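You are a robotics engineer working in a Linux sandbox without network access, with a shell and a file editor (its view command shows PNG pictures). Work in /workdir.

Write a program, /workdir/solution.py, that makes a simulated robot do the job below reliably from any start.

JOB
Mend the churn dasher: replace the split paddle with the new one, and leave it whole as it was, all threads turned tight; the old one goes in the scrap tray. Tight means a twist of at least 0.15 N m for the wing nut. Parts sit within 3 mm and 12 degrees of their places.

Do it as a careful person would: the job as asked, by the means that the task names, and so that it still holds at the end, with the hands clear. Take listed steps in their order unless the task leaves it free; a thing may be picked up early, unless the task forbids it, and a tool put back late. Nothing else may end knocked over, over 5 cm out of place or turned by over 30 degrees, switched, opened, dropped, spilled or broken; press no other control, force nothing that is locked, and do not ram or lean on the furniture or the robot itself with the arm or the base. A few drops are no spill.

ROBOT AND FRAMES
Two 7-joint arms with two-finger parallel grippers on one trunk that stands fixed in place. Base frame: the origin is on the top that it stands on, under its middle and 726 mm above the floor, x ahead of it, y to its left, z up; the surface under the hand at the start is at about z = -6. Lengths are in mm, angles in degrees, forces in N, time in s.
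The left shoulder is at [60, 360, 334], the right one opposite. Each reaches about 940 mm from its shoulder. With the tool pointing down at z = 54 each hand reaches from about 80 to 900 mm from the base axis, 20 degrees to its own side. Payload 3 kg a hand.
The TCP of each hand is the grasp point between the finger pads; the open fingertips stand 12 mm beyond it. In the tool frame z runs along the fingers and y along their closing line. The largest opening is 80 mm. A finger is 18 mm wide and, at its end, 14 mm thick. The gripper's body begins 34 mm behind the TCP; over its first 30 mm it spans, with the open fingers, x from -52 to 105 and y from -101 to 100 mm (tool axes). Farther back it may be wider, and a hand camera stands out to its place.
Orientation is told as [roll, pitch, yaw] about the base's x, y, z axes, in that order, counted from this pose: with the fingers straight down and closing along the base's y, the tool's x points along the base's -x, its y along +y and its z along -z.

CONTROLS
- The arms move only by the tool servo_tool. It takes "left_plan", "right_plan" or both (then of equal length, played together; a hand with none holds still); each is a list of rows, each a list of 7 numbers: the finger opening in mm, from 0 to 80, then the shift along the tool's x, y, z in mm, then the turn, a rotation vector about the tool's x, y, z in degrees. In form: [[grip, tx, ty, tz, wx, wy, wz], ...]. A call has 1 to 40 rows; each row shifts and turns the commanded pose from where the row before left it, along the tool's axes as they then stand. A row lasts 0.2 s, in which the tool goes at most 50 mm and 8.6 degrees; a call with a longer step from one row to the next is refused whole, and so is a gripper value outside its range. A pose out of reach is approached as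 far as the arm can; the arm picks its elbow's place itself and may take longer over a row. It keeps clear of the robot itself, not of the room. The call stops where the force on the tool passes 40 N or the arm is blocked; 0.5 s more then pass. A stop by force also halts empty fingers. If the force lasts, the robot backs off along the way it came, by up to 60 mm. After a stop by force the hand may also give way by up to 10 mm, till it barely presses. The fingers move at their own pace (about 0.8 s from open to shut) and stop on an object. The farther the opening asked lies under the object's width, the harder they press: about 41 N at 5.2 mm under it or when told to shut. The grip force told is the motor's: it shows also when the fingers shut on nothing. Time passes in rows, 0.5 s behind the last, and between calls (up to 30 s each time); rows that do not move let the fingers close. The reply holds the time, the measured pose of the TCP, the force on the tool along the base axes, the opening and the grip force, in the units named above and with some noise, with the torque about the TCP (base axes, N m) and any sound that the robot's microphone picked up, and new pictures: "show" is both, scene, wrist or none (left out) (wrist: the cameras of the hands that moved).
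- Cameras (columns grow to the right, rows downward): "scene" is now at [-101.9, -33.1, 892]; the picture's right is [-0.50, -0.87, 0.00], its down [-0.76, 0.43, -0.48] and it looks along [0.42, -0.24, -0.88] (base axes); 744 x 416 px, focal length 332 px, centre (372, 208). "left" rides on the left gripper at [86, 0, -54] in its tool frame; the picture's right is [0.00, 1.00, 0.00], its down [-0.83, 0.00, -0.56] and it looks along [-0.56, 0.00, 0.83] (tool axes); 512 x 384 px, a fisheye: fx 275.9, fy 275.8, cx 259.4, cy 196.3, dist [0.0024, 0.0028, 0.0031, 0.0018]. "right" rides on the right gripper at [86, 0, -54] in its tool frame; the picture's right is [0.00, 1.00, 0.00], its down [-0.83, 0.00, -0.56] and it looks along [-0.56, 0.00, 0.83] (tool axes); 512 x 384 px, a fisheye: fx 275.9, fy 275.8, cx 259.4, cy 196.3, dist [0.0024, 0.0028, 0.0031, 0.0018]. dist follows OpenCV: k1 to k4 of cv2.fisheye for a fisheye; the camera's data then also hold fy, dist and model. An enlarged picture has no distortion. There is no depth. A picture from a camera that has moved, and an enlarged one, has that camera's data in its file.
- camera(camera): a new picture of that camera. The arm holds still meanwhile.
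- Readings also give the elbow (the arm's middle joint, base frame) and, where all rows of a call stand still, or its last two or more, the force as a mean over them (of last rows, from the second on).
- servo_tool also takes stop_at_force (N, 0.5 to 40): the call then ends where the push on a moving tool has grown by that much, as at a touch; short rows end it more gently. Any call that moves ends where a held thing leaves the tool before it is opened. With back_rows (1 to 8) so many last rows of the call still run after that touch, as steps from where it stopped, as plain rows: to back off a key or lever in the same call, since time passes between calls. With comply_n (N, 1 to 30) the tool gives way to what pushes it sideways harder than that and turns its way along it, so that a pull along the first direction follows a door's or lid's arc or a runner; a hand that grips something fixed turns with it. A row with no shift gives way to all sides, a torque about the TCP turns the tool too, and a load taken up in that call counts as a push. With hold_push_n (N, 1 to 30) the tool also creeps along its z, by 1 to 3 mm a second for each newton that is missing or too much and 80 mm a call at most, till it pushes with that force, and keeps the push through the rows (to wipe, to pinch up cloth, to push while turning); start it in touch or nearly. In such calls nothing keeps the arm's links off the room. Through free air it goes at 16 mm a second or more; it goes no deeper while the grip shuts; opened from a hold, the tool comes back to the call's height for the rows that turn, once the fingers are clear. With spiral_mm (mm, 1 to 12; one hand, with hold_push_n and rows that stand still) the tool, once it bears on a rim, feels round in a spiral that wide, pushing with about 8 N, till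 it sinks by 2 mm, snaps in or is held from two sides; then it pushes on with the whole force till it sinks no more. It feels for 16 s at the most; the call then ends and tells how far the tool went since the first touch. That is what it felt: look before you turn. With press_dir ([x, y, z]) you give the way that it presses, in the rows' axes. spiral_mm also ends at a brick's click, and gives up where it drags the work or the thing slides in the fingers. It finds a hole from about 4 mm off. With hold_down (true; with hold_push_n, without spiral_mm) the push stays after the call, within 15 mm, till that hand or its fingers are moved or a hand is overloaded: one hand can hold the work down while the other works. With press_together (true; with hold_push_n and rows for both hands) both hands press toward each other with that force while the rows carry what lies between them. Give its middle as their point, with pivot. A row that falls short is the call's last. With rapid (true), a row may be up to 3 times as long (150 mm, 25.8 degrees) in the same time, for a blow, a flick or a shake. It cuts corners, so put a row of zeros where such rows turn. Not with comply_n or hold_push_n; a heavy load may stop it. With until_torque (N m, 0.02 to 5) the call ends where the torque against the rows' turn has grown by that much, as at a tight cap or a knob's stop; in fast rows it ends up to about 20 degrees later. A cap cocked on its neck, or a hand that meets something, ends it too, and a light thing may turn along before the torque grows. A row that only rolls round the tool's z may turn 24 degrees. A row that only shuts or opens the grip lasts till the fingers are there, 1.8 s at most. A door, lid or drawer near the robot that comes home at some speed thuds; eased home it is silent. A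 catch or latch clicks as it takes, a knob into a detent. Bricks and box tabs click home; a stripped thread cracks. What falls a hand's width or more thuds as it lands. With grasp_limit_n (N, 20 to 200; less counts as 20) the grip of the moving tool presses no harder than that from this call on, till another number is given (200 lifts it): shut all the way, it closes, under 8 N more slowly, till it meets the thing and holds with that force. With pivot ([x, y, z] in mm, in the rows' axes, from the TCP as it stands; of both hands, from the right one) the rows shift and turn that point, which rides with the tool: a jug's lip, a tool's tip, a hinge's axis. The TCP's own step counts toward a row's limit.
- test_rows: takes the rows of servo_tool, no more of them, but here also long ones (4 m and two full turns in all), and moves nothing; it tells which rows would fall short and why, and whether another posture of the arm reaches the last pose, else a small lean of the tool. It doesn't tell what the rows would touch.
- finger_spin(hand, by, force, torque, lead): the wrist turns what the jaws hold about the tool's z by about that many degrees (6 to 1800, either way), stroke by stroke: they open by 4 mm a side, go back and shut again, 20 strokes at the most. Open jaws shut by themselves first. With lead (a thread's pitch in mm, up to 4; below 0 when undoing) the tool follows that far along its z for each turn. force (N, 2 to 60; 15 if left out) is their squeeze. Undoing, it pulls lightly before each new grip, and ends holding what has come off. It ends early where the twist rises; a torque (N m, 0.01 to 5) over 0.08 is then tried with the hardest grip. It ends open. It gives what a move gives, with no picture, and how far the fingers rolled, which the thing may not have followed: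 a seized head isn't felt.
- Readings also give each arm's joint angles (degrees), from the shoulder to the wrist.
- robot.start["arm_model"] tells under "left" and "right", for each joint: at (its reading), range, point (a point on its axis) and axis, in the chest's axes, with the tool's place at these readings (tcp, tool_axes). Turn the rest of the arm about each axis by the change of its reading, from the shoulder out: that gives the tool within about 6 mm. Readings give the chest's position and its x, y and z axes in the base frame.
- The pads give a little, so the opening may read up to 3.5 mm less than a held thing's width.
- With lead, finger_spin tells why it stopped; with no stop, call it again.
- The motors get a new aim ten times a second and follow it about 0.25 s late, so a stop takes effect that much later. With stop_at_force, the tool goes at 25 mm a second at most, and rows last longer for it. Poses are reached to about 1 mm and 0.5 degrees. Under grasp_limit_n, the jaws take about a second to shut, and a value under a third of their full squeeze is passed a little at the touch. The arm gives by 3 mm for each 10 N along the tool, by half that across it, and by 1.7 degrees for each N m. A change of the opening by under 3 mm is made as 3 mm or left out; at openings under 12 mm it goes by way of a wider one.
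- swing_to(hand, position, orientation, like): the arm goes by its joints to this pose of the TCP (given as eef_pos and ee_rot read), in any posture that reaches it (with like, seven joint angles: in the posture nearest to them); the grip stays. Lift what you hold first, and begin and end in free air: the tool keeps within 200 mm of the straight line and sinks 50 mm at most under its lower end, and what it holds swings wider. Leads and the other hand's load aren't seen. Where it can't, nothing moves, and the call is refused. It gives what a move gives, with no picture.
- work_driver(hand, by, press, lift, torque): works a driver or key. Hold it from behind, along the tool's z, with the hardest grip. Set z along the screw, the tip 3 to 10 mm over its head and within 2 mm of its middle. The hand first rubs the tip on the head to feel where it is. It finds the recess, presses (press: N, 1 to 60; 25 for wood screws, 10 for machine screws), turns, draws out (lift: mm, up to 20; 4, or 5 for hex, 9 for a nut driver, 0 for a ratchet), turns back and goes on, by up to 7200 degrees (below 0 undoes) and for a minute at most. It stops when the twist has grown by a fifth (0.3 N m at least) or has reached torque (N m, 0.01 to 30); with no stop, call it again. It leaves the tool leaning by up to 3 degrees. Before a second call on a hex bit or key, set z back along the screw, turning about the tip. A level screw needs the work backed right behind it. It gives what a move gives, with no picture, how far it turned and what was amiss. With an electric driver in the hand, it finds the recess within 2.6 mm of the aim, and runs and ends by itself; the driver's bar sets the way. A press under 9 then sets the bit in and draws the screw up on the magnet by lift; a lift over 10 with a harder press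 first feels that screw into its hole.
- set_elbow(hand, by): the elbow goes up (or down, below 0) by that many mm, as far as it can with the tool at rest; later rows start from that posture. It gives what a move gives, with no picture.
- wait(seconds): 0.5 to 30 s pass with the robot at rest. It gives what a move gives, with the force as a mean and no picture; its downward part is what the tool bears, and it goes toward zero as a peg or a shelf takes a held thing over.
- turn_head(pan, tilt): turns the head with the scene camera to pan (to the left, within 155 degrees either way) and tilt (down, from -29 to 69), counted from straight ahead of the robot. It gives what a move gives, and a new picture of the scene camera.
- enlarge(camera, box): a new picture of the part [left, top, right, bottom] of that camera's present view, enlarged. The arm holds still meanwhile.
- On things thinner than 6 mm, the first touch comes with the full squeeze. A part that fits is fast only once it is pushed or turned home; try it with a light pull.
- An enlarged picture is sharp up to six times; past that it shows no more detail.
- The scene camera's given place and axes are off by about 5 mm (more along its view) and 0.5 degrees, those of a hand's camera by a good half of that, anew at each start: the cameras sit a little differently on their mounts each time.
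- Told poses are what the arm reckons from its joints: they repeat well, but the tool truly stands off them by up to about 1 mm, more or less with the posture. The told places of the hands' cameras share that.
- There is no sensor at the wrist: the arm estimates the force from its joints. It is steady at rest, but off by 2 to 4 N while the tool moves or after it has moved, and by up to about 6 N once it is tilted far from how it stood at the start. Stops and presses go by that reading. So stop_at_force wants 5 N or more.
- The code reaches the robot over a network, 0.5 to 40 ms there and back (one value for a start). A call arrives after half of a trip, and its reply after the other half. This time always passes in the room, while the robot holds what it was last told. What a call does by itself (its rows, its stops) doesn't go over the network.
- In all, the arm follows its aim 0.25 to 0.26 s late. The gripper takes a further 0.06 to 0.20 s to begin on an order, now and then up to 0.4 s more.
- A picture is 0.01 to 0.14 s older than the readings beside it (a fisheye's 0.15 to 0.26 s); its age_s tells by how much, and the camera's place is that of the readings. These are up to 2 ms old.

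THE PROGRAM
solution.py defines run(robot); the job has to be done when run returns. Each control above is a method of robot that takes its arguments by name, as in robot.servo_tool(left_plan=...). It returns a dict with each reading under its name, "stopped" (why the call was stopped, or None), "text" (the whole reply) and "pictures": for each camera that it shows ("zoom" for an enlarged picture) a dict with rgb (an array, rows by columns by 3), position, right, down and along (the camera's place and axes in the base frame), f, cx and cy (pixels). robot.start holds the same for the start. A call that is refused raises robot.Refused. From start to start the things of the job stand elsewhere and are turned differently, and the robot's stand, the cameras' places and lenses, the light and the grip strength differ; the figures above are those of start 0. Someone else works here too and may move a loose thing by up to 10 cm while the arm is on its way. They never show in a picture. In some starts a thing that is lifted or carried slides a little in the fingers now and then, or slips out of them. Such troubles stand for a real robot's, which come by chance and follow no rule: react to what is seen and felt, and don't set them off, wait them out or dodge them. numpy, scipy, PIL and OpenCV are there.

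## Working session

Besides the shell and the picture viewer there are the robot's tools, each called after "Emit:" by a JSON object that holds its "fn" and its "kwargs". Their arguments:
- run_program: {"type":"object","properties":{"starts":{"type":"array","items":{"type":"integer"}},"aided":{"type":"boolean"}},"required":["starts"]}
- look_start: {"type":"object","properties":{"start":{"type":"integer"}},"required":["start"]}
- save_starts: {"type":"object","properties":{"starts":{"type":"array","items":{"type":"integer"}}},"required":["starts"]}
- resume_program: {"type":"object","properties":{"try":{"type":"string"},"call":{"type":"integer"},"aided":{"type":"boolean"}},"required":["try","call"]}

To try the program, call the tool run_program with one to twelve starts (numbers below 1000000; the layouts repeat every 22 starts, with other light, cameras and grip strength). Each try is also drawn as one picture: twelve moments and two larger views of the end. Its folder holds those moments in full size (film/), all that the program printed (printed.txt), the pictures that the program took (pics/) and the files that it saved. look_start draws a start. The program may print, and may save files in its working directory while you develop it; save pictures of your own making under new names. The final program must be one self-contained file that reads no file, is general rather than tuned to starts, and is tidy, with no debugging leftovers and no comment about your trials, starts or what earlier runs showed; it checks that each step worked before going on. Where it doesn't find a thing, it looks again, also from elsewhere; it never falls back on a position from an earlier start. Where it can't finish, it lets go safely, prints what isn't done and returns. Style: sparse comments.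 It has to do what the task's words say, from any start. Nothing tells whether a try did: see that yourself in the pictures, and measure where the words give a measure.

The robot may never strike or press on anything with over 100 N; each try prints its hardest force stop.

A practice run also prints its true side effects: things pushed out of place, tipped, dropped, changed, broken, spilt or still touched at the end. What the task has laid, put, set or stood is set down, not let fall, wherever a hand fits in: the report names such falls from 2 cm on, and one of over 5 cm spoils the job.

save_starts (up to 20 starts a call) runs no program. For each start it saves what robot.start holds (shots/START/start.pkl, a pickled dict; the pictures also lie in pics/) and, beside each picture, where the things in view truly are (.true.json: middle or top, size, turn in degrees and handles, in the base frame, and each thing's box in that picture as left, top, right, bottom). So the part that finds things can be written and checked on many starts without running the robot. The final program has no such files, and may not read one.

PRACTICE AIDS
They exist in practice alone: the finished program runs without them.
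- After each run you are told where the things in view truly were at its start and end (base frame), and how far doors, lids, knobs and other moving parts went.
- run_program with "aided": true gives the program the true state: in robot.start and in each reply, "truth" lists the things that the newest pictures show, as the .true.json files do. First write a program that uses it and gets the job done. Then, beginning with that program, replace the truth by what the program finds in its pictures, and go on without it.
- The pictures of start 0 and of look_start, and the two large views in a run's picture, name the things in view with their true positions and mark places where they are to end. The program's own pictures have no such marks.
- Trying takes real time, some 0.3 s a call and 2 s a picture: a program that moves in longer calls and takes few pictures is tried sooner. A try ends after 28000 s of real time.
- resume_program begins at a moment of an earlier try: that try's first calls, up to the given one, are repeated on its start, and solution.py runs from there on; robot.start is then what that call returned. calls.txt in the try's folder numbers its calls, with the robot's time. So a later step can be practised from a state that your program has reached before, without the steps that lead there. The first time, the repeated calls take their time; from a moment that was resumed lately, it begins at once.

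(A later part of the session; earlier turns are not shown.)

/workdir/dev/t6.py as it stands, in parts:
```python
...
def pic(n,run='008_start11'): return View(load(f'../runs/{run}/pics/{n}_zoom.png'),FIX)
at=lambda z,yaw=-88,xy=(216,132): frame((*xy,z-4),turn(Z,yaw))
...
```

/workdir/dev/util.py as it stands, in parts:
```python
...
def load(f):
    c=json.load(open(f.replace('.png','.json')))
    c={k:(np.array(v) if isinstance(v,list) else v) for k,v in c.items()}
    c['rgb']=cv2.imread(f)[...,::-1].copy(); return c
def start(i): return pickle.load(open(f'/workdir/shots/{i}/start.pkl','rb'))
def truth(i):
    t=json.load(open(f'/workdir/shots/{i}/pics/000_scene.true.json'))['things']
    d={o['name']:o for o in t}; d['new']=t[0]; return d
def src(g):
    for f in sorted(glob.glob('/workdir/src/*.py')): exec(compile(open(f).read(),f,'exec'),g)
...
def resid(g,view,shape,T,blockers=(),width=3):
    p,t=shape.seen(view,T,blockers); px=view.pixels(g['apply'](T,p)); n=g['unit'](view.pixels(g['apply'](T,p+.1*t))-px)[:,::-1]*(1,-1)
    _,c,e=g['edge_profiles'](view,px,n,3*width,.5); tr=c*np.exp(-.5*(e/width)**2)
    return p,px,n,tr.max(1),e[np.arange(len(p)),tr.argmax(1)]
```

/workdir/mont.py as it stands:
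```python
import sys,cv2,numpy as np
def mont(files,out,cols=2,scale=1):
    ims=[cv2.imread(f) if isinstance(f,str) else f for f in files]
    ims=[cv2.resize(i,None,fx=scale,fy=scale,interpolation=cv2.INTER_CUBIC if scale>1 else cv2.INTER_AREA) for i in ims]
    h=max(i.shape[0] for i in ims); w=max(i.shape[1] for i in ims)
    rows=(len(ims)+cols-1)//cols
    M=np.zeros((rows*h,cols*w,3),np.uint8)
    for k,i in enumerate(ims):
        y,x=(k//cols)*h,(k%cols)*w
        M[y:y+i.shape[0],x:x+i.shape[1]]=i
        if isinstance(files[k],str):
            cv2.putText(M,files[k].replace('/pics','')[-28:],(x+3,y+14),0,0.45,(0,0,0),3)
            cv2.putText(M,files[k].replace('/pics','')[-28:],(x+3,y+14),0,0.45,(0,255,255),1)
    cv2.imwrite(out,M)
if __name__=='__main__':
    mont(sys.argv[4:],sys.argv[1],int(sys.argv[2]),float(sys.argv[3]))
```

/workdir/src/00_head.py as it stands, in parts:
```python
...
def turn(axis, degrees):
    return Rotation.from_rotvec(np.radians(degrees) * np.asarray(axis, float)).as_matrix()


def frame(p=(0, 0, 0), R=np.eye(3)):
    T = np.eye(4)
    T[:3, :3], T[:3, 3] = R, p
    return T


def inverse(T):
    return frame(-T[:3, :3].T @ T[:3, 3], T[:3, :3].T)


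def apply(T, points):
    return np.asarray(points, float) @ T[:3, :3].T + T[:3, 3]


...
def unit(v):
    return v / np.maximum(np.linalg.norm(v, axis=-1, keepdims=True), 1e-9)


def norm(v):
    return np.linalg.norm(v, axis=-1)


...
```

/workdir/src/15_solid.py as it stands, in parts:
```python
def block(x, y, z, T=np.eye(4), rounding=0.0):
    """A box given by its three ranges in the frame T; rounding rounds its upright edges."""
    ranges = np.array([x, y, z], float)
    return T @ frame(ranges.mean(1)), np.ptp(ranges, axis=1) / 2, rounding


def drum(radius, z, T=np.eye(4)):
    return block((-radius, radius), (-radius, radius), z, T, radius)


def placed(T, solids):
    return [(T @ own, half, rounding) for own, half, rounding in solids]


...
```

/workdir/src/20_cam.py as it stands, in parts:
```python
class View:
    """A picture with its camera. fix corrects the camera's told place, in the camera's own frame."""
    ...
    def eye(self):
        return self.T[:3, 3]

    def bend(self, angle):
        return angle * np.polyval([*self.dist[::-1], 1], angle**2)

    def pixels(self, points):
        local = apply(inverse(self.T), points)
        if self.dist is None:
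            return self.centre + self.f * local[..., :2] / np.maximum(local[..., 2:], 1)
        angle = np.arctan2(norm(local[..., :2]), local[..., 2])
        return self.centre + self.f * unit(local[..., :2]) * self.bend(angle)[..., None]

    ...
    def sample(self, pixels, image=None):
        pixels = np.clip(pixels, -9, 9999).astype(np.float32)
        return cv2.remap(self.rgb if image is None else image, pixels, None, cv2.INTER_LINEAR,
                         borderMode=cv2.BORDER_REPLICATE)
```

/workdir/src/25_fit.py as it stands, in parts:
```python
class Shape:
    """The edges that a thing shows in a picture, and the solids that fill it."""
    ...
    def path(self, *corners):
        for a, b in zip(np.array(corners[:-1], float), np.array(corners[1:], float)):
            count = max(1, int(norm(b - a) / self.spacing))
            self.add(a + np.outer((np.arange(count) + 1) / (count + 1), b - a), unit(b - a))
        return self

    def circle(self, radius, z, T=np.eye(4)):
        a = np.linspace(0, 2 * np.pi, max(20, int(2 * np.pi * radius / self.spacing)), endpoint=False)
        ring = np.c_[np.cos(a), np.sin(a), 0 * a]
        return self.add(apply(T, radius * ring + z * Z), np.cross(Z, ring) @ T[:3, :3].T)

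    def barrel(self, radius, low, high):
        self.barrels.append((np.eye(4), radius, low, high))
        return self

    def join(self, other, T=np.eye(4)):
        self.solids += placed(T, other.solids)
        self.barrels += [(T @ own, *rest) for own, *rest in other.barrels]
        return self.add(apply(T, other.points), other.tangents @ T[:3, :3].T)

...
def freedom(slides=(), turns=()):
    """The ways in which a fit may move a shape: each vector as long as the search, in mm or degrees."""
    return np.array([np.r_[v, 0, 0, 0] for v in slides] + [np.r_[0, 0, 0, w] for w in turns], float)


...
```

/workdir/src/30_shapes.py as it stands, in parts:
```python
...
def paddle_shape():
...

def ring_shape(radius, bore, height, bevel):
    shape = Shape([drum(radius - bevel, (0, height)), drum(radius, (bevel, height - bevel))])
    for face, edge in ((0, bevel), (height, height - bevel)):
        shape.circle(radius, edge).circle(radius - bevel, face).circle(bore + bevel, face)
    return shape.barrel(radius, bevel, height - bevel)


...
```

```bash
cd /workdir && cat shots/0/pics/000_scene.true.json | python3 -c "
import json,sys
d=json.load(sys.stdin)
for k,v in d.items():
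    if k!='things': print(k,v)
for t in d['things']: print(t)
"; cat runs/008_start11/calls.txt | head -30; cat dev/e4.py; cat dev/e7.py; ls runs/012_start0/pics runs/008_start11/pics | head -150 | tr '\n' ' '
```

```text
time_s 0.0
{'name': 'paddle', 'centre': [309.0, -261.0, 12.0], 'size': [92.0, 20.0, 36.0], 'yaw': -102.0, 'tilt': 0, 'foot_top_z': [-6.0, 30.0], 'box': [354, 202, 385, 218]}
{'name': 'spacer', 'centre': [147.0, -93.0, 116.0], 'size': [24.0, 24.0, 14.0], 'yaw': -40.0, 'tilt': 0, 'foot_top_z': [109.0, 123.0]}
{'name': 'paddle', 'centre': [147.0, -93.0, 141.0], 'size': [92.0, 20.0, 36.0], 'yaw': 50.0, 'tilt': 0, 'foot_top_z': [123.0, 159.0], 'box': [320, 260, 360, 275]}
{'name': 'brass collar', 'centre': [147.0, -93.0, 163.0], 'size': [24.0, 24.0, 8.0], 'yaw': -40.0, 'tilt': 0, 'foot_top_z': [159.0, 167.0], 'box': [334, 259, 345, 270]}
{'name': 'wing nut', 'centre': [147.0, -93.0, 177.0], 'size': [38.0, 16.0, 20.0], 'yaw': -40.0, 'tilt': 0, 'foot_top_z': [167.0, 187.0], 'box': [336, 254, 343, 271]}
{'name': 'split paddle', 'centre': [147.0, -93.0, 92.0], 'size': [92.0, 20.0, 36.0], 'yaw': -40.0, 'tilt': 0, 'foot_top_z': [74.0, 110.0], 'box': [335, 254, 348, 295]}
{'name': 'dash scrap', 'top': [531.0, -424.0, -2.0], 'size': [154.0, 104.0], 'yaw': -14.0}
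{'name': 'leaflet', 'centre': [522.0, -99.0, 126.0], 'size': [420.0, 193.0, 265.0], 'yaw': -34.0, 'tilt': 0, 'foot_top_z': [-6.0, 259.0], 'box': [226, 68, 332, 246]}
{'name': 'scrap tray', 'centre': [531.0, -424.0, 11.0], 'size': [160.0, 110.0, 35.0], 'yaw': -14.0, 'tilt': 0, 'foot_top_z': [-6.0, 29.0], 'box': [359, 116, 402, 162]}
1 1.3 s swing_to
2 4.7 s swing_to
3 5.8 s servo_tool
4 7.2 s servo_tool
5 9.5 s servo_tool
6 12.1 s servo_tool
7 13.0 s servo_tool
8 15.3 s servo_tool
9 18.1 s servo_tool
10 19.5 s servo_tool
11 21.8 s servo_tool
12 24.3 s servo_tool
13 25.8 s servo_tool
14 28.1 s servo_tool
15 30.6 s servo_tool
16 32.2 s servo_tool
17 34.6 s servo_tool
18 37.3 s servo_tool
19 38.9 s servo_tool
20 41.3 s servo_tool
21 43.8 s servo_tool
22 45.4 s servo_tool
23 47.8 s servo_tool
24 50.3 s servo_tool
25 51.7 s servo_tool
26 54.0 s servo_tool
27 56.6 s servo_tool
28 58.2 s servo_tool
29 60.5 s servo_tool
30 61.2 s servo_tool
def run(robot):
    s=robot.start
    T={t['name']:t for t in s['truth']}
    N=np.array(T['wing nut']['centre']); yaw=T['wing nut']['yaw']; z0=N[2]-183
    A=lambda z: np.array([N[0],N[1],z0+z])
    swing(robot,'left',[400,500,450],aim(180,0))
    h=H(robot,'right')
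    R=aim(yaw+90+180,0)
    h.swing(N+[0,0,60],R,like=[70,0,0,110,0,70,25])
    h.go(N+[0,0,7],g=50)
    for k in range(30):
        h.grip(0,grasp_limit_n=25)
        h.rows([[0,0,0,0,0,0,-22.5]]*8+[[0,0,0,-0.5,0,0,0]]);f0=h.r['right_force'][2]
        if k>=8:
            h.go(h.cp+[0,0,2.5]);f1=h.r['right_force'][2];print(k,f0,f1,np.round(h.p-h.cp,1),end=' ');tr(h.r,'wing nut')
            if f1-f0>-3.5: break
            h.go(h.cp+[0,0,-2.5])
        h.g=50;h.rows([[50,0,0,0,0,0,0]]+[[50,0,0,0,0,0,22.5]]*8)
    dz=h.cp[2]-[t for t in h.r['truth'] if t['name']=='wing nut'][0]['foot_top_z'][0]
    h.go(h.cp+[0,0,15]);h.st('up');h.pic(A(190))
    def put(x,y,dz,g):
        h.go([h.cp[0],h.cp[1],z0+200+dz]);h.go([x,y,z0+200+dz],step=40);h.go([x,y,z0+dz+6],step=40);h.st('over')
        h.go([x,y,z0+dz-3],step=1,stop_at_force=5);h.st('put');h.cp=h.p
        h.grip(g);h.go(h.cp+[0,0,30]);h.st('left it');h.pic([x,y,z0+8])
        h.go([x,y,z0+250],step=40)
    put(330,0,dz,50)
    R=aim(yaw+90+180,0)
    h.go(A(250),R,step=40);h.go(A(178),g=40);h.pic(A(175),50);h.grip(0);h.st('collar');h.pic(A(175),50)
    h.go(A(205));h.pic(A(180));put(330,-60,13,40)
    h.go(A(250),R,step=40);h.go(A(190),g=40);h.pic(A(170),40);h.go(A(159),g=40);h.grip(0);h.st('paddle')
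    h.go(A(222));h.st('up');h.pic(A(200),110);put(330,70,30,40)
    R=aim(yaw+180,45)
    h.go(A(250),R,step=40);h.go(A(200),g=40);h.pic(A(170),50);h.go(A(129),g=40);h.st('at');h.pic(A(140),80);h.grip(0);h.st('spacer')
    h.go(A(205));h.st('up');h.pic(A(190),50);put(270,-20,14,40)
    h.go(A(250)+[0,-25,0],R,step=40);h.go(A(108)+[0,-25,0],g=30);h.st('at');h.pic(A(120),100);h.grip(0);h.st('split')
    h.go(A(216)+[0,-25,0]);h.st('up');h.pic(A(200),100);put(250,-150,28,30)
    h.go(A(250)+[0,-70,0],aim(yaw+180,80),step=40,g=80);h.go(A(130)+[0,-70,0]);h.pic(A(140),100);h.pic(A(172),43)
    tr(h.r,'wing nut','brass collar','paddle','spacer','split paddle')
def run(robot):
    s=robot.start
    for h in ('left','right'):
        K=Kinematics(s,h); q0=np.array(s[h+'_joint angles']); q1=np.array([24,-15,0,50,0,110,0.])
        for k in (0.5,1):
            q=q0+k*(q1-q0); T=K.frames(q)[-1][0]
            r=robot.swing_to(hand=h,position=T[:3,3].tolist(),orientation=R2rpy(T[:3,:3]).tolist(),like=q.tolist())
        print(np.round(r[h+'_joint angles']-q),r['stopped'])
    r=robot.turn_head(pan=0,tilt=69); c=r['pictures']['scene']
    T={t['name']:t for t in s['truth']}
    robot.enlarge(camera='scene',box=box(c,T['split paddle']['centre'],62,50))
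    robot.enlarge(camera='scene',box=box(c,s['truth'][0]['centre'],62,35))
    robot.turn_head(pan=90,tilt=69)
    robot.turn_head(pan=-90,tilt=69)
runs/008_start11/pics: 000_left.json 000_left.png 000_right.json 000_right.png 000_scene.json 000_scene.png 067_right.json 067_right.png 068_zoom.json 068_zoom.png 076_right.json 076_right.png 077_zoom.json 077_zoom.png 083_right.json 083_right.png 084_zoom.json 084_zoom.png 086_right.json 086_right.png 087_zoom.json 087_zoom.png 089_right.json 089_right.png 090_zoom.json 090_zoom.png 098_right.json 098_right.png 099_zoom.json 099_zoom.png 104_right.json 104_right.png 105_zoom.json 105_zoom.png 110_right.json 110_right.png 111_zoom.json 111_zoom.png 119_right.json 119_right.png 120_zoom.json 120_zoom.png 125_right.json 125_right.png 126_zoom.json 126_zoom.png 128_right.json 128_right.png 129_zoom.json 129_zoom.png 132_right.json 132_right.png 133_zoom.json 133_zoom.png 141_right.json 141_right.png 142_zoom.json 142_zoom.png 147_right.json 147_right.png 148_zoom.json 148_zoom.png 151_right.json 151_right.png 152_zoom.json 152_zoom.png 160_right.json 160_right.png 161_zoom.json 161_zoom.png 166_right.json 166_right.png 167_zoom.json 167_zoom.png 168_right.json 168_right.png 169_zoom.json 169_zoom.png  runs/012_start0/pics: 000_left.json 000_left.png 000_right.json 000_right.png 000_scene.json 000_scene.png 006_scene.json 006_scene.png 007_zoom.json 007_zoom.png 008_zoom.json 008_zoom.png 009_scene.json 009_scene.png 010_scene.json 010_scene.png 
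```

View /workdir/start0/pics/000_scene.png

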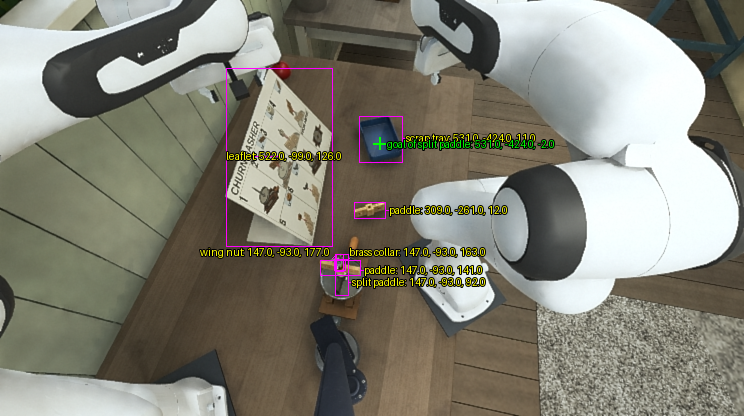

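```bash
cd /workdir && python3 mont.py v/a.png 2 1 runs/012_start{0,1,7,11,14,21}/pics/006_scene.png
```

```text
(no output)
```

View /workdir/v/a.png

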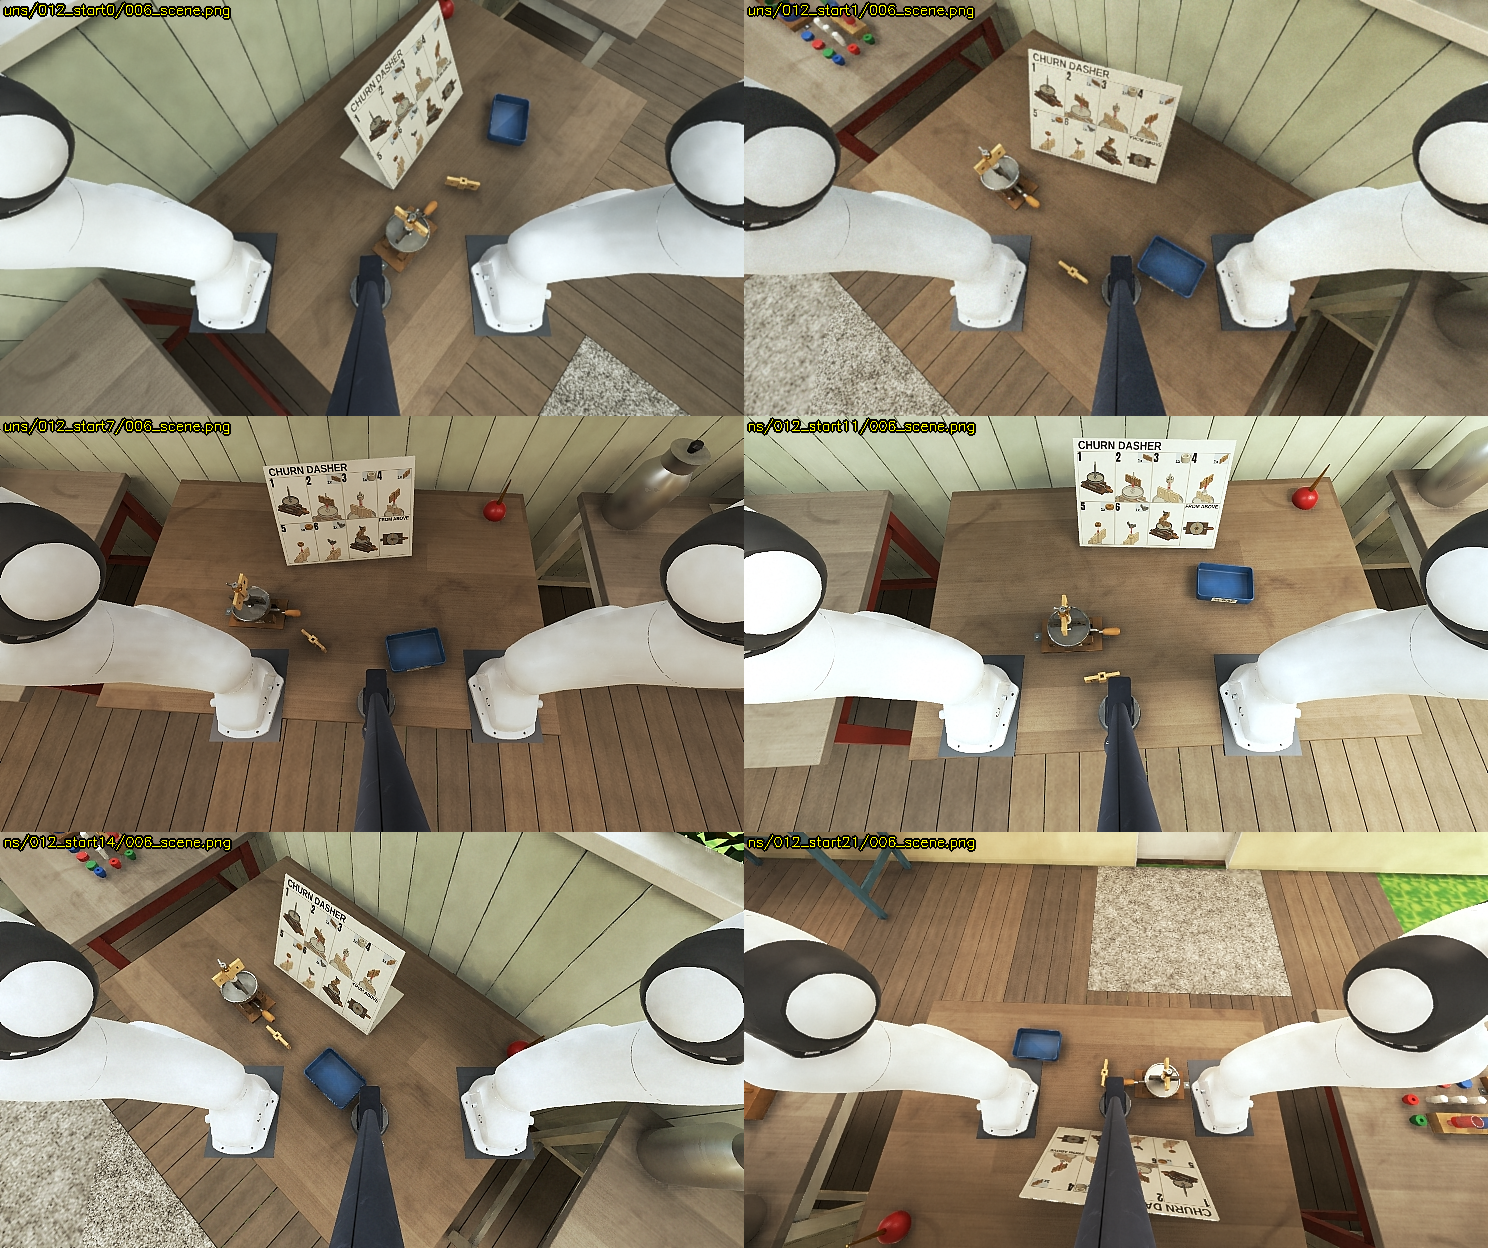

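```bash
cd /workdir && python3 mont.py v/a.png 3 1 runs/007_start11/pics/023_zoom.png runs/008_start11/pics/{068,077,169,167,105}_zoom.png; ls runs/00[3-7]_start11/pics runs/009*/pics runs/010*/pics runs/011*/pics | grep -E 'zoom.png|:' | tr '\n' ' '
```

```text
runs/003_start11/pics: 001_zoom.png 002_zoom.png 005_zoom.png runs/004_start11/pics: 001_zoom.png 002_zoom.png 005_zoom.png 013_zoom.png 017_zoom.png runs/005_start11/pics: 002_zoom.png runs/006_start11/pics: 005_zoom.png 007_zoom.png 009_zoom.png 012_zoom.png 014_zoom.png runs/007_start11/pics: 023_zoom.png 026_zoom.png 062_zoom.png runs/009_start11/pics: 170_zoom.png runs/010_start11/pics: runs/011_start11/pics: 
```

View /workdir/v/a.png

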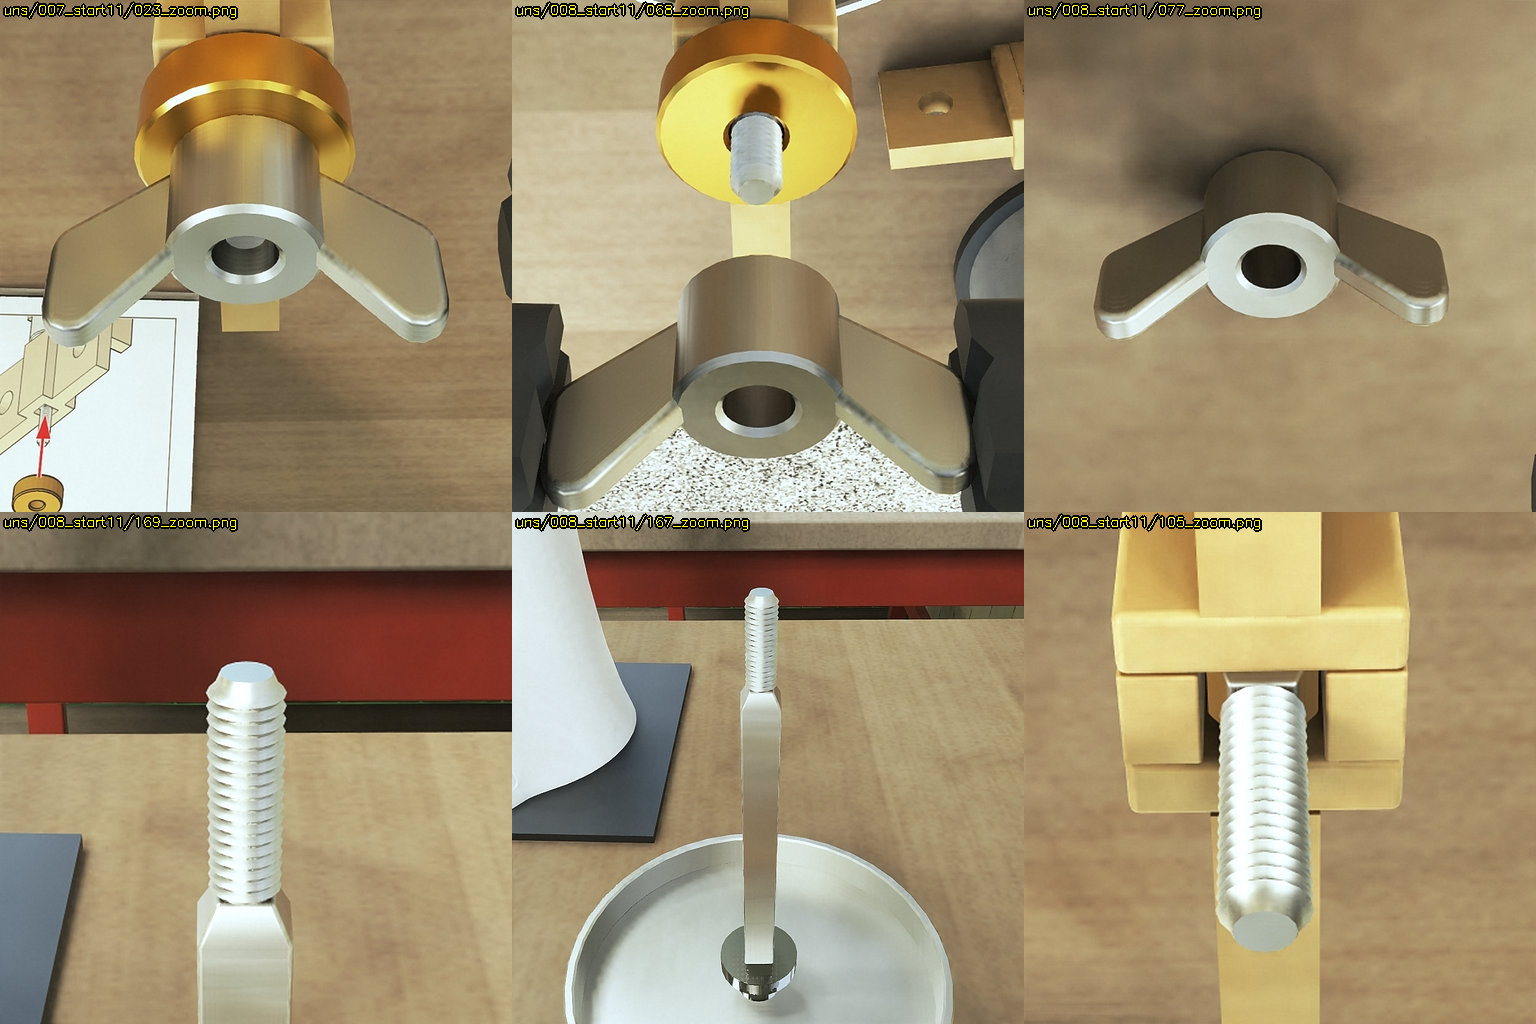

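```bash
cd /workdir && cat >> src/20_cam.py <<'EOF'
    def rays(self, pixels):
        flat = (np.asarray(pixels, float) - self.centre) / self.f
        angle = np.arctan(norm(flat))
        if self.dist is not None:
            angles = np.linspace(0, 1.5, 300)
            angle = np.interp(norm(flat), self.bend(angles), angles)
        local = np.concatenate([unit(flat) * np.sin(angle)[..., None], np.cos(angle)[..., None]], -1)
        return local @ self.T[:3, :3].T

    def on_level(self, pixels, z):
        rays = self.rays(pixels)
        return self.eye + rays * (z - self.eye[2]) / np.minimum(rays[..., 2:], -1e-3)
EOF
python3 - <<'EOF'
import re
s=open('/workdir/src/20_cam.py').read()
s=s.replace("BORDER_REPLICATE)\n\n\n    def rays","BORDER_REPLICATE)\n\n    def rays")
open('/workdir/src/20_cam.py','w').write(s)
EOF
cd dev && cat > t7.py <<'EOF'
from t6 import *
v=pic('023','007_start11')
nutsol=[drum(7.5,(0,12)),block((-19,19),(-2,2),(3,20))]
C,sc=fit(v,ring_shape(11.95,3.3,8,.6),at(165.5),freedom(3*np.eye(3)),placed(at(173.5),nutsol));print(C[:3,3],sc, at(165.5)[:3,3])
N=C@frame(8*Z)
def hit(v,T,px,y):
    e=apply(inverse(T),v.eye); r=v.rays(np.array(px,float))@T[:3,:3]; y=np.sign(e[1])*y
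    return np.round(e+r*((y-e[1])/r[:,1])[:,None],1)
print(apply(inverse(N),v.eye))
print('far',hit(v,N,[(165,178),(110,205),(60,233),(328,177),(380,203),(430,230)],1.5))
print('side',hit(v,N,[(48,255),(43,315),(443,255),(449,310)],0))
print('top near',hit(v,N,[(165,255),(82,325),(323,255),(410,321),(60,330),(430,326)],1.5))
print('top far',hit(v,N,[(172,273),(90,337),(318,271),(403,333),(68,346),(425,343)],-1.5))
print('boss',hit(v,N,[(168,245),(322,245),(245,258),(245,255)],0))
for r in (7.25,7.5,7.75,8):
  for h in (11.5,12,12.5):
    o=[]
    for v,T in ((pic('023','007_start11'),N),(pic('077'),at(0,95,(330,0)))):
        sh=ring_shape(r,3.1,h,.6); sh.solids.append(block((-19,19),(-1.5,1.5),(3,11)))
        T2,sc=fit(v,sh,T,freedom(3*np.eye(3))); o+=[np.round(T2[:3,3]-T[:3,3],2),round(sc,2)]
    print(r,h,*o)
v=pic('169');S=at(0,-88,C[:2,3])
print(apply(inverse(S),v.eye))
print(hit(v,S,[(220,160),(274,160),(207,183),(287,183),(205,375),(283,375),(247,160)],0))
EOF
python3 t7.py
```

```text
[216.22516253 132.16019476 161.82104335] 0.8131520043733901 [216.  132.  161.5]
[ -0.54064059 -86.7015262   70.3457096 ]
far [[  8.3  -1.5   3.3]
 [ 13.7  -1.5   6.5]
 [ 18.3  -1.5   9.7]
 [ -8.7  -1.5   3.4]
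 [-13.8  -1.5   6.6]
 [-18.3  -1.5   9.9]]
side [[ 19.4   0.   11.2]
 [ 18.9   0.   17.5]
 [-19.5   0.   11.6]
 [-19.1   0.   17.4]]
top near [[  7.7  -1.5  12.3]
 [ 14.8  -1.5  19.4]
 [ -7.6  -1.5  12.5]
 [-15.   -1.5  19.4]
 [ 16.8  -1.5  19.9]
 [-16.8  -1.5  19.9]]
top far [[  7.2   1.5  12.3]
 [ 14.5   1.5  18.8]
 [ -7.2   1.5  12.2]
 [-14.7   1.5  18.7]
 [ 16.4   1.5  19.6]
 [-16.6   1.5  19.7]]
boss [[ 7.7  0.  10.2]
 [-7.7  0.  10.4]
 [-0.   0.  11.7]
 [-0.   0.  11.4]]
7.25 11.5 [-7.5  -0.24  5.55] 0.63 [ 7.43 -0.09  7.61] 0.68
7.25 12 [-8.02 -0.27  5.4 ] 0.57 [ 7.17 -0.09  6.85] 0.64
7.25 12.5 [-2.97 -0.1   1.89] 0.44 [ 7.17 -0.08  6.35] 0.59
7.5 11.5 [-4.96 -0.16  3.84] 0.71 [ 4.98 -0.19  5.06] 0.72
7.5 12 [-4.83 -0.16  3.25] 0.6 [ 5.09 -0.19  4.66] 0.68
7.5 12.5 [-5.52 -0.17  3.21] 0.58 [ 4.81 -0.19  3.89] 0.62
7.75 11.5 [-3.16 -0.11  2.61] 0.71 [ 2.82 -0.27  2.79] 0.69
7.75 12 [-2.26 -0.09  1.52] 0.64 [ 2.02 -0.27  1.49] 0.68
7.75 12.5 [-2.92 -0.1   1.45] 0.57 [ 2.12 -0.26  1.08] 0.65
8 11.5 [-1.4  -0.03  1.38] 0.56 [ 0.55 -0.39  0.38] 0.59
8 12 [-0.05 -0.01  0.02] 0.68 [-0.2  -0.38 -0.85] 0.65
8 12.5 [ 0.35  0.01 -0.76] 0.58 [-0.35 -0.37 -1.48] 0.61
[107.98845594  -1.50494736 224.70903709]
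[[-1494.8     0.   -417.6]
 [   68.6     0.    208.9]
 [  291.8     0.    301.3]
 [   76.4    -0.    211.6]
 [  243.4     0.    301.3]
 [   77.3     0.    207.3]
 [   31.2     0.    193.9]]
```

```bash
cd /workdir/dev && cat > t7.py <<'EOF'
from t6 import *
v=pic('023','007_start11')
nutsol=[drum(7.5,(0,12)),block((-19,19),(-2,2),(3,20))]
C,sc=fit(v,ring_shape(11.95,3.3,8,.6),at(165.5),freedom(3*np.eye(3)),placed(at(173.5),nutsol))
N=C@frame(8*Z)
def scan(v,T,rs,zs,solids,top=6):
    out=[]
    for r in rs:
        for z in zs:
            sh=Shape(solids,0.7).circle(r,z)
            try: p,px,n,w,e=resid(globals(),v,sh,T,width=1.2)
            except Exception: continue
            out.append((w.mean(),r,z,len(w)))
    out.sort(reverse=True); keep=[]
    for o in out:
        if all(np.hypot(o[1]-k[1],o[2]-k[2])>0.35 for k in keep): keep.append(o)
    return np.round(keep[:top],2)
print(scan(v,N,np.arange(6.5,8.5,.1),np.arange(10.5,13,.1),[]))
print(scan(v,N,np.arange(2.8,4.6,.1),np.arange(10.5,13,.1),[]))
print(scan(v,N,np.arange(7,8.6,.1),np.arange(-.5,1.2,.1),[drum(7,(0,12))]))
v=pic('169');S=at(0,-88,C[:2,3])
print(apply(inverse(S),v.eye))
print(scan(v,S,np.arange(1.5,2.3,.05),np.arange(180,186,.05),[],3))
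v=pic('105')
print(scan(v,S,np.arange(1.5,2.3,.05),np.arange(180,186,.05),[],3))
def hit(v,T,px,y):
    e=apply(inverse(T),v.eye); r=v.rays(np.array(px,float))@T[:3,:3]; y=np.sign(e[0])*y
    return np.round(e+r*((y-e[0])/r[:,0])[:,None],2)
v=pic('169')
print(hit(v,S,[(220,160),(274,160),(207,183),(287,183),(205,375),(283,375),(247,160)],0))
print(hit(v,S,[(200,435),(290,435)],4),hit(v,S,[(218,393),(274,393)],2.2))
print(hit(pic('167'),S,[(233,451),(261,451),(231,190),(268,190)],4))
print(hit(pic('167'),S,[(210,443),(285,443)],0))
EOF
python3 t7.py
```

```text
[[ 0.73  7.4  12.   66.  ]
 [ 0.63  8.1  11.4  72.  ]
 [ 0.41  7.8  11.2  70.  ]
 [ 0.41  7.1  12.2  63.  ]
 [ 0.37  7.7  11.8  69.  ]
 [ 0.37  7.1  11.7  63.  ]]
[[ 0.89  3.3  11.4  29.  ]
 [ 0.75  4.   12.   35.  ]
 [ 0.44  2.9  11.7  26.  ]
 [ 0.44  3.5  11.1  31.  ]
 [ 0.42  3.6  11.7  32.  ]
 [ 0.38  2.9  11.2  26.  ]]
[[ 0.67  8.    0.6  45.  ]
 [ 0.6   7.5   0.1  40.  ]
 [ 0.54  7.8   0.3  44.  ]
 [ 0.52  7.3  -0.2  37.  ]
 [ 0.5   8.3   0.9  48.  ]
 [ 0.48  7.   -0.4  32.  ]]
[107.98845594  -1.50494736 224.70903709]
[[  0.32   1.5  181.35  20.  ]
 [  0.25   1.85 181.45  20.  ]
 [  0.24   2.25 181.5   20.  ]]
[[  0.6    2.   182.95  20.  ]
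 [  0.38   1.8  180.25  20.  ]
 [  0.36   2.25 182.7   20.  ]]
[[  0.    -1.4  181.43]
 [  0.     2.63 181.43]
 [  0.    -2.39 179.71]
 [  0.     3.65 179.7 ]
 [  0.    -2.7  163.6 ]
 [  0.     3.79 163.59]
 [  0.     0.61 181.43]]
[[  4.    -3.13 160.35]
 [  4.     4.32 160.32]] [[  2.2   -1.63 163.2 ]
 [  2.2    2.98 163.19]]
[[  4.    -3.39  78.9 ]
 [  4.     4.54  78.85]
 [  4.    -3.02 162.72]
 [  4.     3.99 162.71]]
[[  0.   -10.08  77.26]
 [  0.    11.65  77.11]]
```

```bash
cd /workdir && python3 - <<'EOF'
s=open('src/30_shapes.py').read()
a=s.index('def ring_shape')
s=s[:a]+'''def ring_shape(radius, bore, height, bevel=0.6):
    shape = Shape([drum(radius - bevel, (0, height)), drum(radius, (bevel, height - bevel))])
    for face, edge in ((0, bevel), (height, height - bevel)):
        shape.circle(radius, edge).circle(radius - bevel, face).circle(bore + bevel, face)
    return shape.barrel(radius, bevel, height - bevel)


def nut_shape():
    shape = ring_shape(8.0, 3.35, 12)
    for sx in (1, -1):
        for y in (1.5, -1.5):
            for line in (((8.3, 3.3), (18.3, 9.8)), ((14.8, 19.1), (7.6, 12.4))):
                shape.path(*[(sx * x, y, z) for x, z in line])
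        shape.path((sx * 19.1, 0, 11.5), (sx * 19.1, 0, 17.5))
        shape.solids.append(block((-7, 6.5), (-1.5, 1.5), (-3.4, 3.4), frame((sx * 12, 0, 11.3), turn(Y, -39 * sx))))
    return shape


def shaft_shape():
    shape = Shape([block((-4, 4), (-4, 4), (80, 161.4)), drum(2.8, (161, TIP - 1.7)), drum(2, (161, TIP))], 1.0)
    shape.circle(2, TIP).circle(3, TIP - 1.7).barrel(2.85, 165, TIP - 2)
    for x in (4, -4):
        for y in (4, -4):
            shape.join(Shape(spacing=3).path((x, y, 82), (x, y, 161)))
    return shape


def lid_shape():
    return Shape([drum(55, (50, 60))], 5.0).circle(55, 70).circle(52.5, 70)


TIP = 182.5
'''
open('src/30_shapes.py','w').write(s)
EOF
python3 mont.py v/a.png 2 1 runs/012_start{7,21}/pics/007_zoom.png runs/012_start{0,21}/pics/008_zoom.png
cd dev; python3 - <<'EOF'
from util import *
for n in ('076_right','077_zoom'):
    c=load(f'../runs/008_start11/pics/{n}.png'); print({k:v for k,v in c.items() if k!='rgb'})
s=start(0); print(s['arm_model']['left']['range'], s.keys())
for i in range(22):
    t=truth(i); f=lambda n:(t[n]['centre'][:2],t[n]['yaw']) if n in t else None
    print(i,f('split paddle'),f('new'),f('scrap tray'),f('leaflet'))
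EOF
```

```text
{'position': array([415.7,   3.5,  96.6]), 'right': array([ 0.0328, -0.9994,  0.0025]), 'down': array([-0.8277, -0.0257,  0.5604]), 'along': array([-0.5601, -0.0205, -0.8282]), 'f': 275.9, 'cx': 259.4, 'cy': 196.3, 'fy': 275.8, 'dist': array([0.0024, 0.0028, 0.0031, 0.0018]), 'model': 'fisheye', 'age_s': 0.166}
{'position': array([415.8,   3.5,  96.6]), 'right': array([ 0.0327, -0.9994,  0.0024]), 'down': array([-0.8277, -0.0257,  0.5604]), 'along': array([-0.5601, -0.0204, -0.8282]), 'f': 1104.9, 'cx': 253.2, 'cy': 76.0, 'age_s': 0.196}
[[-164.0, 164.0], [-99.0, 99.0], [-164.0, 164.0], [6.0, 174.0], [-164.0, 164.0], [-33.0, 179.0], [-209.0, 119.0]] dict_keys(['stopped', 'text', 't', 'left_eef_pos', 'left_ee_rot', 'left_force', 'left_moment', 'left_grip_width', 'left_grasp_force', 'left_joint angles', 'left_elbow', 'right_eef_pos', 'right_ee_rot', 'right_force', 'right_moment', 'right_grip_width', 'right_grasp_force', 'right_joint angles', 'right_elbow', 'chest position', 'chest axes', 'head pan, tilt', 'pictures', 'arm_model'])
0 ([147.0, -93.0], -40.0) ([309.0, -261.0], -102.0) ([531.0, -424.0], -14.0) ([522.0, -99.0], -34.0)
1 ([328.0, 351.0], -128.0) ([47.0, 131.0], -125.0) None ([479.0, 60.0], -108.0)
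2 ([110.0, -88.0], -39.0) ([246.0, -361.0], 55.0) None ([536.0, -160.0], -40.0)
3 ([124.0, -107.0], -41.0) ([265.0, -57.0], 109.0) None ([569.0, -18.0], -53.0)
4 ([353.0, 399.0], -128.0) ([361.0, 248.0], 119.0) None ([510.0, 74.0], -114.0)
5 ([242.0, 121.0], -94.0) ([182.0, -57.0], -147.0) None ([538.0, -223.0], -102.0)
6 ([97.0, -97.0], -45.0) ([203.0, -280.0], -110.0) None ([429.0, -21.0], -31.0)
7 ([275.0, 367.0], -93.0) ([178.0, 185.0], -130.0) None ([563.0, 97.0], -85.0)
8 ([106.0, -96.0], -43.0) ([321.0, -140.0], -66.0) ([499.0, -526.0], -31.0) ([457.0, 3.0], -30.0)
9 ([287.0, 274.0], -97.0) ([173.0, 37.0], 43.0) None ([560.0, -64.0], -107.0)
10 ([459.0, 405.0], -133.0) ([517.0, 257.0], 113.0) None ([593.0, -7.0], -122.0)
11 ([216.0, 132.0], -88.0) ([91.0, 45.0], -80.0) None ([602.0, -92.0], -92.0)
12 ([225.0, 198.0], -96.0) ([336.0, 155.0], 98.0) ([172.0, -199.0], -82.0) None
13 ([217.0, 105.0], -94.0) ([165.0, -151.0], -105.0) None ([576.0, -124.0], -80.0)
14 ([390.0, 406.0], -132.0) ([243.0, 283.0], -131.0) None ([465.0, 112.0], -129.0)
15 ([123.0, -79.0], -38.0) ([271.0, -135.0], 110.0) ([514.0, -271.0], -38.0) ([566.0, -16.0], -50.0)
16 ([228.0, 152.0], -87.0) ([152.0, -28.0], 108.0) None ([566.0, 59.0], -74.0)
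17 ([124.0, -99.0], -39.0) ([285.0, -162.0], 124.0) None ([552.0, 10.0], -39.0)
18 ([115.0, -87.0], -40.0) ([329.0, -366.0], 109.0) ([526.0, -427.0], -47.0) ([517.0, -64.0], -58.0)
19 ([267.0, 168.0], -93.0) ([84.0, -81.0], 107.0) None ([597.0, 29.0], -96.0)
20 ([258.0, 163.0], -94.0) ([218.0, -118.0], -70.0) None ([556.0, 38.0], -81.0)
21 ([70.0, -153.0], 88.0) ([107.0, 36.0], -8.0) None None
```

View /workdir/v/a.png

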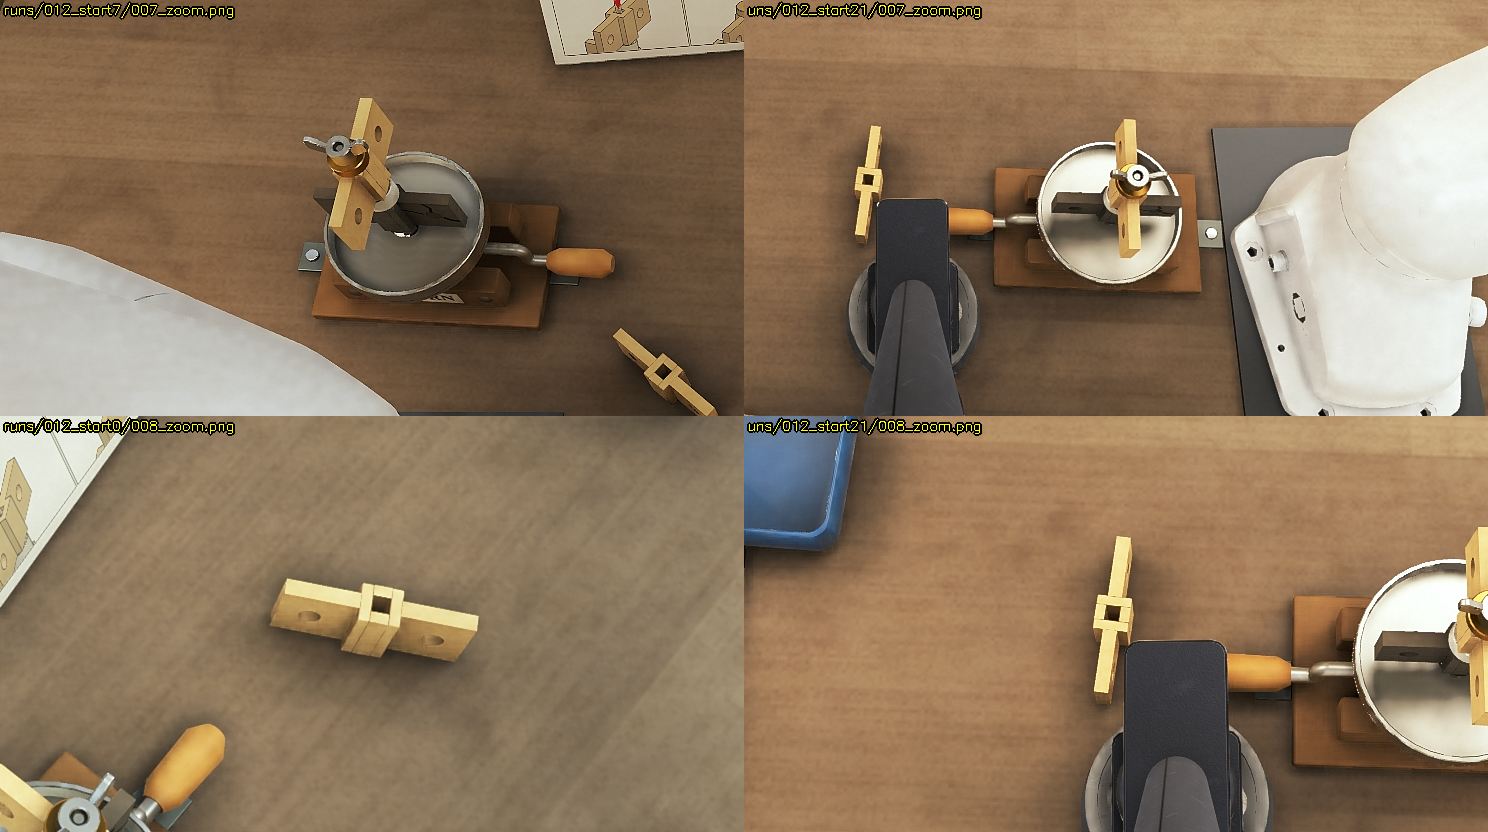

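```bash
cd /workdir/dev && cat > t8.py <<'EOF'
from util import *
src(globals())
def hsv(c): 
    h=cv2.cvtColor(np.float32(c).reshape(1,1,3)/255,cv2.COLOR_RGB2HSV)[0,0]; return '%3d %.2f %.2f'%tuple(h)
for i in range(22):
    t=truth(i); f=f'../runs/012_start{i}/pics/006_scene.png'; rest=os.path.exists(f)
    v=View(load(f if rest else f'../shots/{i}/pics/000_scene.png'))
    P=lambda n: frame((*t[n]['centre'][:2],t[n]['foot_top_z'][0]),turn(Z,t[n]['yaw']))
    col=lambda T,pts,q=50: hsv(np.percentile(v.sample(v.pixels(apply(T,pts))[None])[0],q,axis=0))
    D=P('split paddle')@frame(-80*Z)
    o=[col(D,[(x,y,0) for x in range(-50,200,10) for y in (-90,90,130)]),col(D,[(0,y,165) for y in (-40,-30,-20,20,30,40)]),col(D,[(x,520,150) for x in range(0,500,10)],40)]
    o.append(col(P('leaflet'),[(x,-90,10) for x in range(-200,200,10)],70) if 'leaflet' in t else ' '*13)
    o.append(col(P('scrap tray'),[(x,y,4) for x in range(-60,60,10) for y in (-30,0,30)]) if 'scrap tray' in t else '')
    print('%2d'%i,int(rest),' | '.join(o))
def hit(v,T,px,z):
    return np.round(apply(inverse(T),v.on_level(px,z+T[2,3]))[:,:2])
for i,px,pb in ((7,[(549,261),(614,264),(590,250),(590,277)],[(313,316),(541,320),(558,206),(300,240),(298,270),(578,285)]),(21,[(248,221),(215,208),(215,234)],[(251,168),(250,284),(456,292),(450,175),(478,222),(225,240)])):
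    t=truth(i)['split paddle']; v=View(load(f'../runs/012_start{i}/pics/007_zoom.png')); T=frame(np.array(t['centre'])-98*Z,turn(Z,t['yaw']))
    sh=lid_shape().join(paddle_shape(),frame(129.5*Z,turn(Z,90))).join(paddle_shape(),frame(80*Z))
    T2,sc=fit(v,sh,T,freedom(20*np.eye(3)[:2],[3*Z])); print(sc,hit(v,T2,px,35).tolist(),hit(v,T2,pb,12).tolist())
for i,px in ((11,[(330,22),(492,24),(472,132),(335,130)]),(7,[(263,50),(415,40),(411,140),(288,148)]),(0,[(344,102),(437,1),(465,83),(394,188),(340,153)]),(14,[(285,41),(404,111),(369,201),(275,129),(404,163)])):
    t=truth(i)['leaflet']; T=frame((*t['centre'][:2],t['foot_top_z'][0]),turn(Z,t['yaw'])); v=View(load(f'../runs/012_start{i}/pics/006_scene.png'))
    print(hit(v,T,px[:2],265).tolist(),hit(v,T,px[2:],2).tolist())
EOF
python3 t8.py
```

```text
 0 1  34 0.34 0.42 |  42 0.40 0.89 |  70 0.19 0.63 |  57 0.11 0.77 | 210 0.50 0.49
 1 1  30 0.41 0.51 |  32 0.40 0.52 |  55 0.24 0.59 |  45 0.15 0.81 | 
 2 0  28 0.39 0.42 |  36 0.51 0.78 |  48 0.27 0.53 |  38 0.20 0.75 | 
 3 0  33 0.36 0.36 |  40 0.46 0.78 |  68 0.16 0.40 |  51 0.11 0.72 | 
 4 0  31 0.40 0.47 |  40 0.40 0.87 |  56 0.23 0.56 |  37 0.31 0.42 | 
 5 0  29 0.45 0.36 |  35 0.33 0.30 |  46 0.28 0.56 |  39 0.20 0.80 | 
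 6 0  29 0.35 0.47 |  37 0.52 0.74 |  51 0.20 0.62 |  44 0.12 0.84 | 
 7 1  29 0.45 0.36 |  30 0.47 0.42 |  46 0.28 0.59 |  40 0.25 0.67 | 
 8 0  27 0.43 0.44 |  39 0.46 0.96 |  46 0.26 0.60 |  34 0.18 0.85 | 216 0.34 0.53
 9 0  31 0.24 0.50 |  41 0.30 0.58 |  95 0.09 0.58 | 143 0.02 0.84 | 
10 1  27 0.45 0.48 |  36 0.53 0.74 |  38 0.29 0.56 |  30 0.47 0.36 | 
11 1  33 0.37 0.48 |  33 0.43 0.45 |  88 0.04 0.95 |  74 0.07 0.94 | 
12 0  33 0.39 0.30 |  38 0.47 0.73 |  57 0.25 0.54 |               | 213 0.54 0.27
13 0  31 0.33 0.47 |  43 0.39 0.83 |  85 0.11 0.70 |  63 0.07 0.79 | 
14 1  31 0.37 0.47 |  42 0.45 0.87 |  61 0.21 0.63 |  50 0.12 0.81 | 
15 0  32 0.37 0.39 |  43 0.37 0.79 |  58 0.21 0.47 |  49 0.13 0.75 | 214 0.51 0.39
16 0  31 0.42 0.46 |  40 0.48 0.74 |  53 0.26 0.66 |  43 0.19 0.85 | 
17 0  31 0.36 0.44 |  43 0.40 0.91 |  61 0.20 0.43 |  47 0.14 0.77 | 
18 0  31 0.37 0.41 |  44 0.36 0.81 |  61 0.19 0.45 |  48 0.11 0.69 | 213 0.54 0.41
19 0  34 0.36 0.42 |  43 0.33 0.92 |  54 0.24 0.56 |  48 0.15 0.72 | 
20 0  35 0.32 0.39 |  42 0.36 0.70 |  69 0.20 0.50 |  61 0.13 0.71 | 
21 1  26 0.40 0.45 |  43 0.37 0.95 |  30 0.35 0.31 |               | 
0.6786713550572442 [[94.0, -8.0], [142.0, -7.0], [123.0, 3.0], [126.0, -19.0]] [[-80.0, -53.0], [88.0, -46.0], [86.0, 47.0], [-104.0, 7.0], [-100.0, -17.0], [111.0, -16.0]]
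0.7407383254079372 [[89.0, 3.0], [116.0, -7.0], [116.0, 14.0]] [[85.0, -48.0], [86.0, 50.0], [-83.0, 51.0], [-84.0, -47.0], [-105.0, -8.0], [107.0, 15.0]]
[[-199.0, 41.0], [215.0, 48.0]] [[227.0, -99.0], [-202.0, -106.0]]
[[-197.0, 54.0], [223.0, 55.0]] [[224.0, -96.0], [-194.0, -92.0]]
[[-191.0, 68.0], [215.0, 55.0]] [[261.0, -82.0], [-199.0, -94.0], [-193.0, 107.0]]
[[-210.0, 51.0], [191.0, 69.0]] [[207.0, -92.0], [-218.0, -89.0], [211.0, 87.0]]
```

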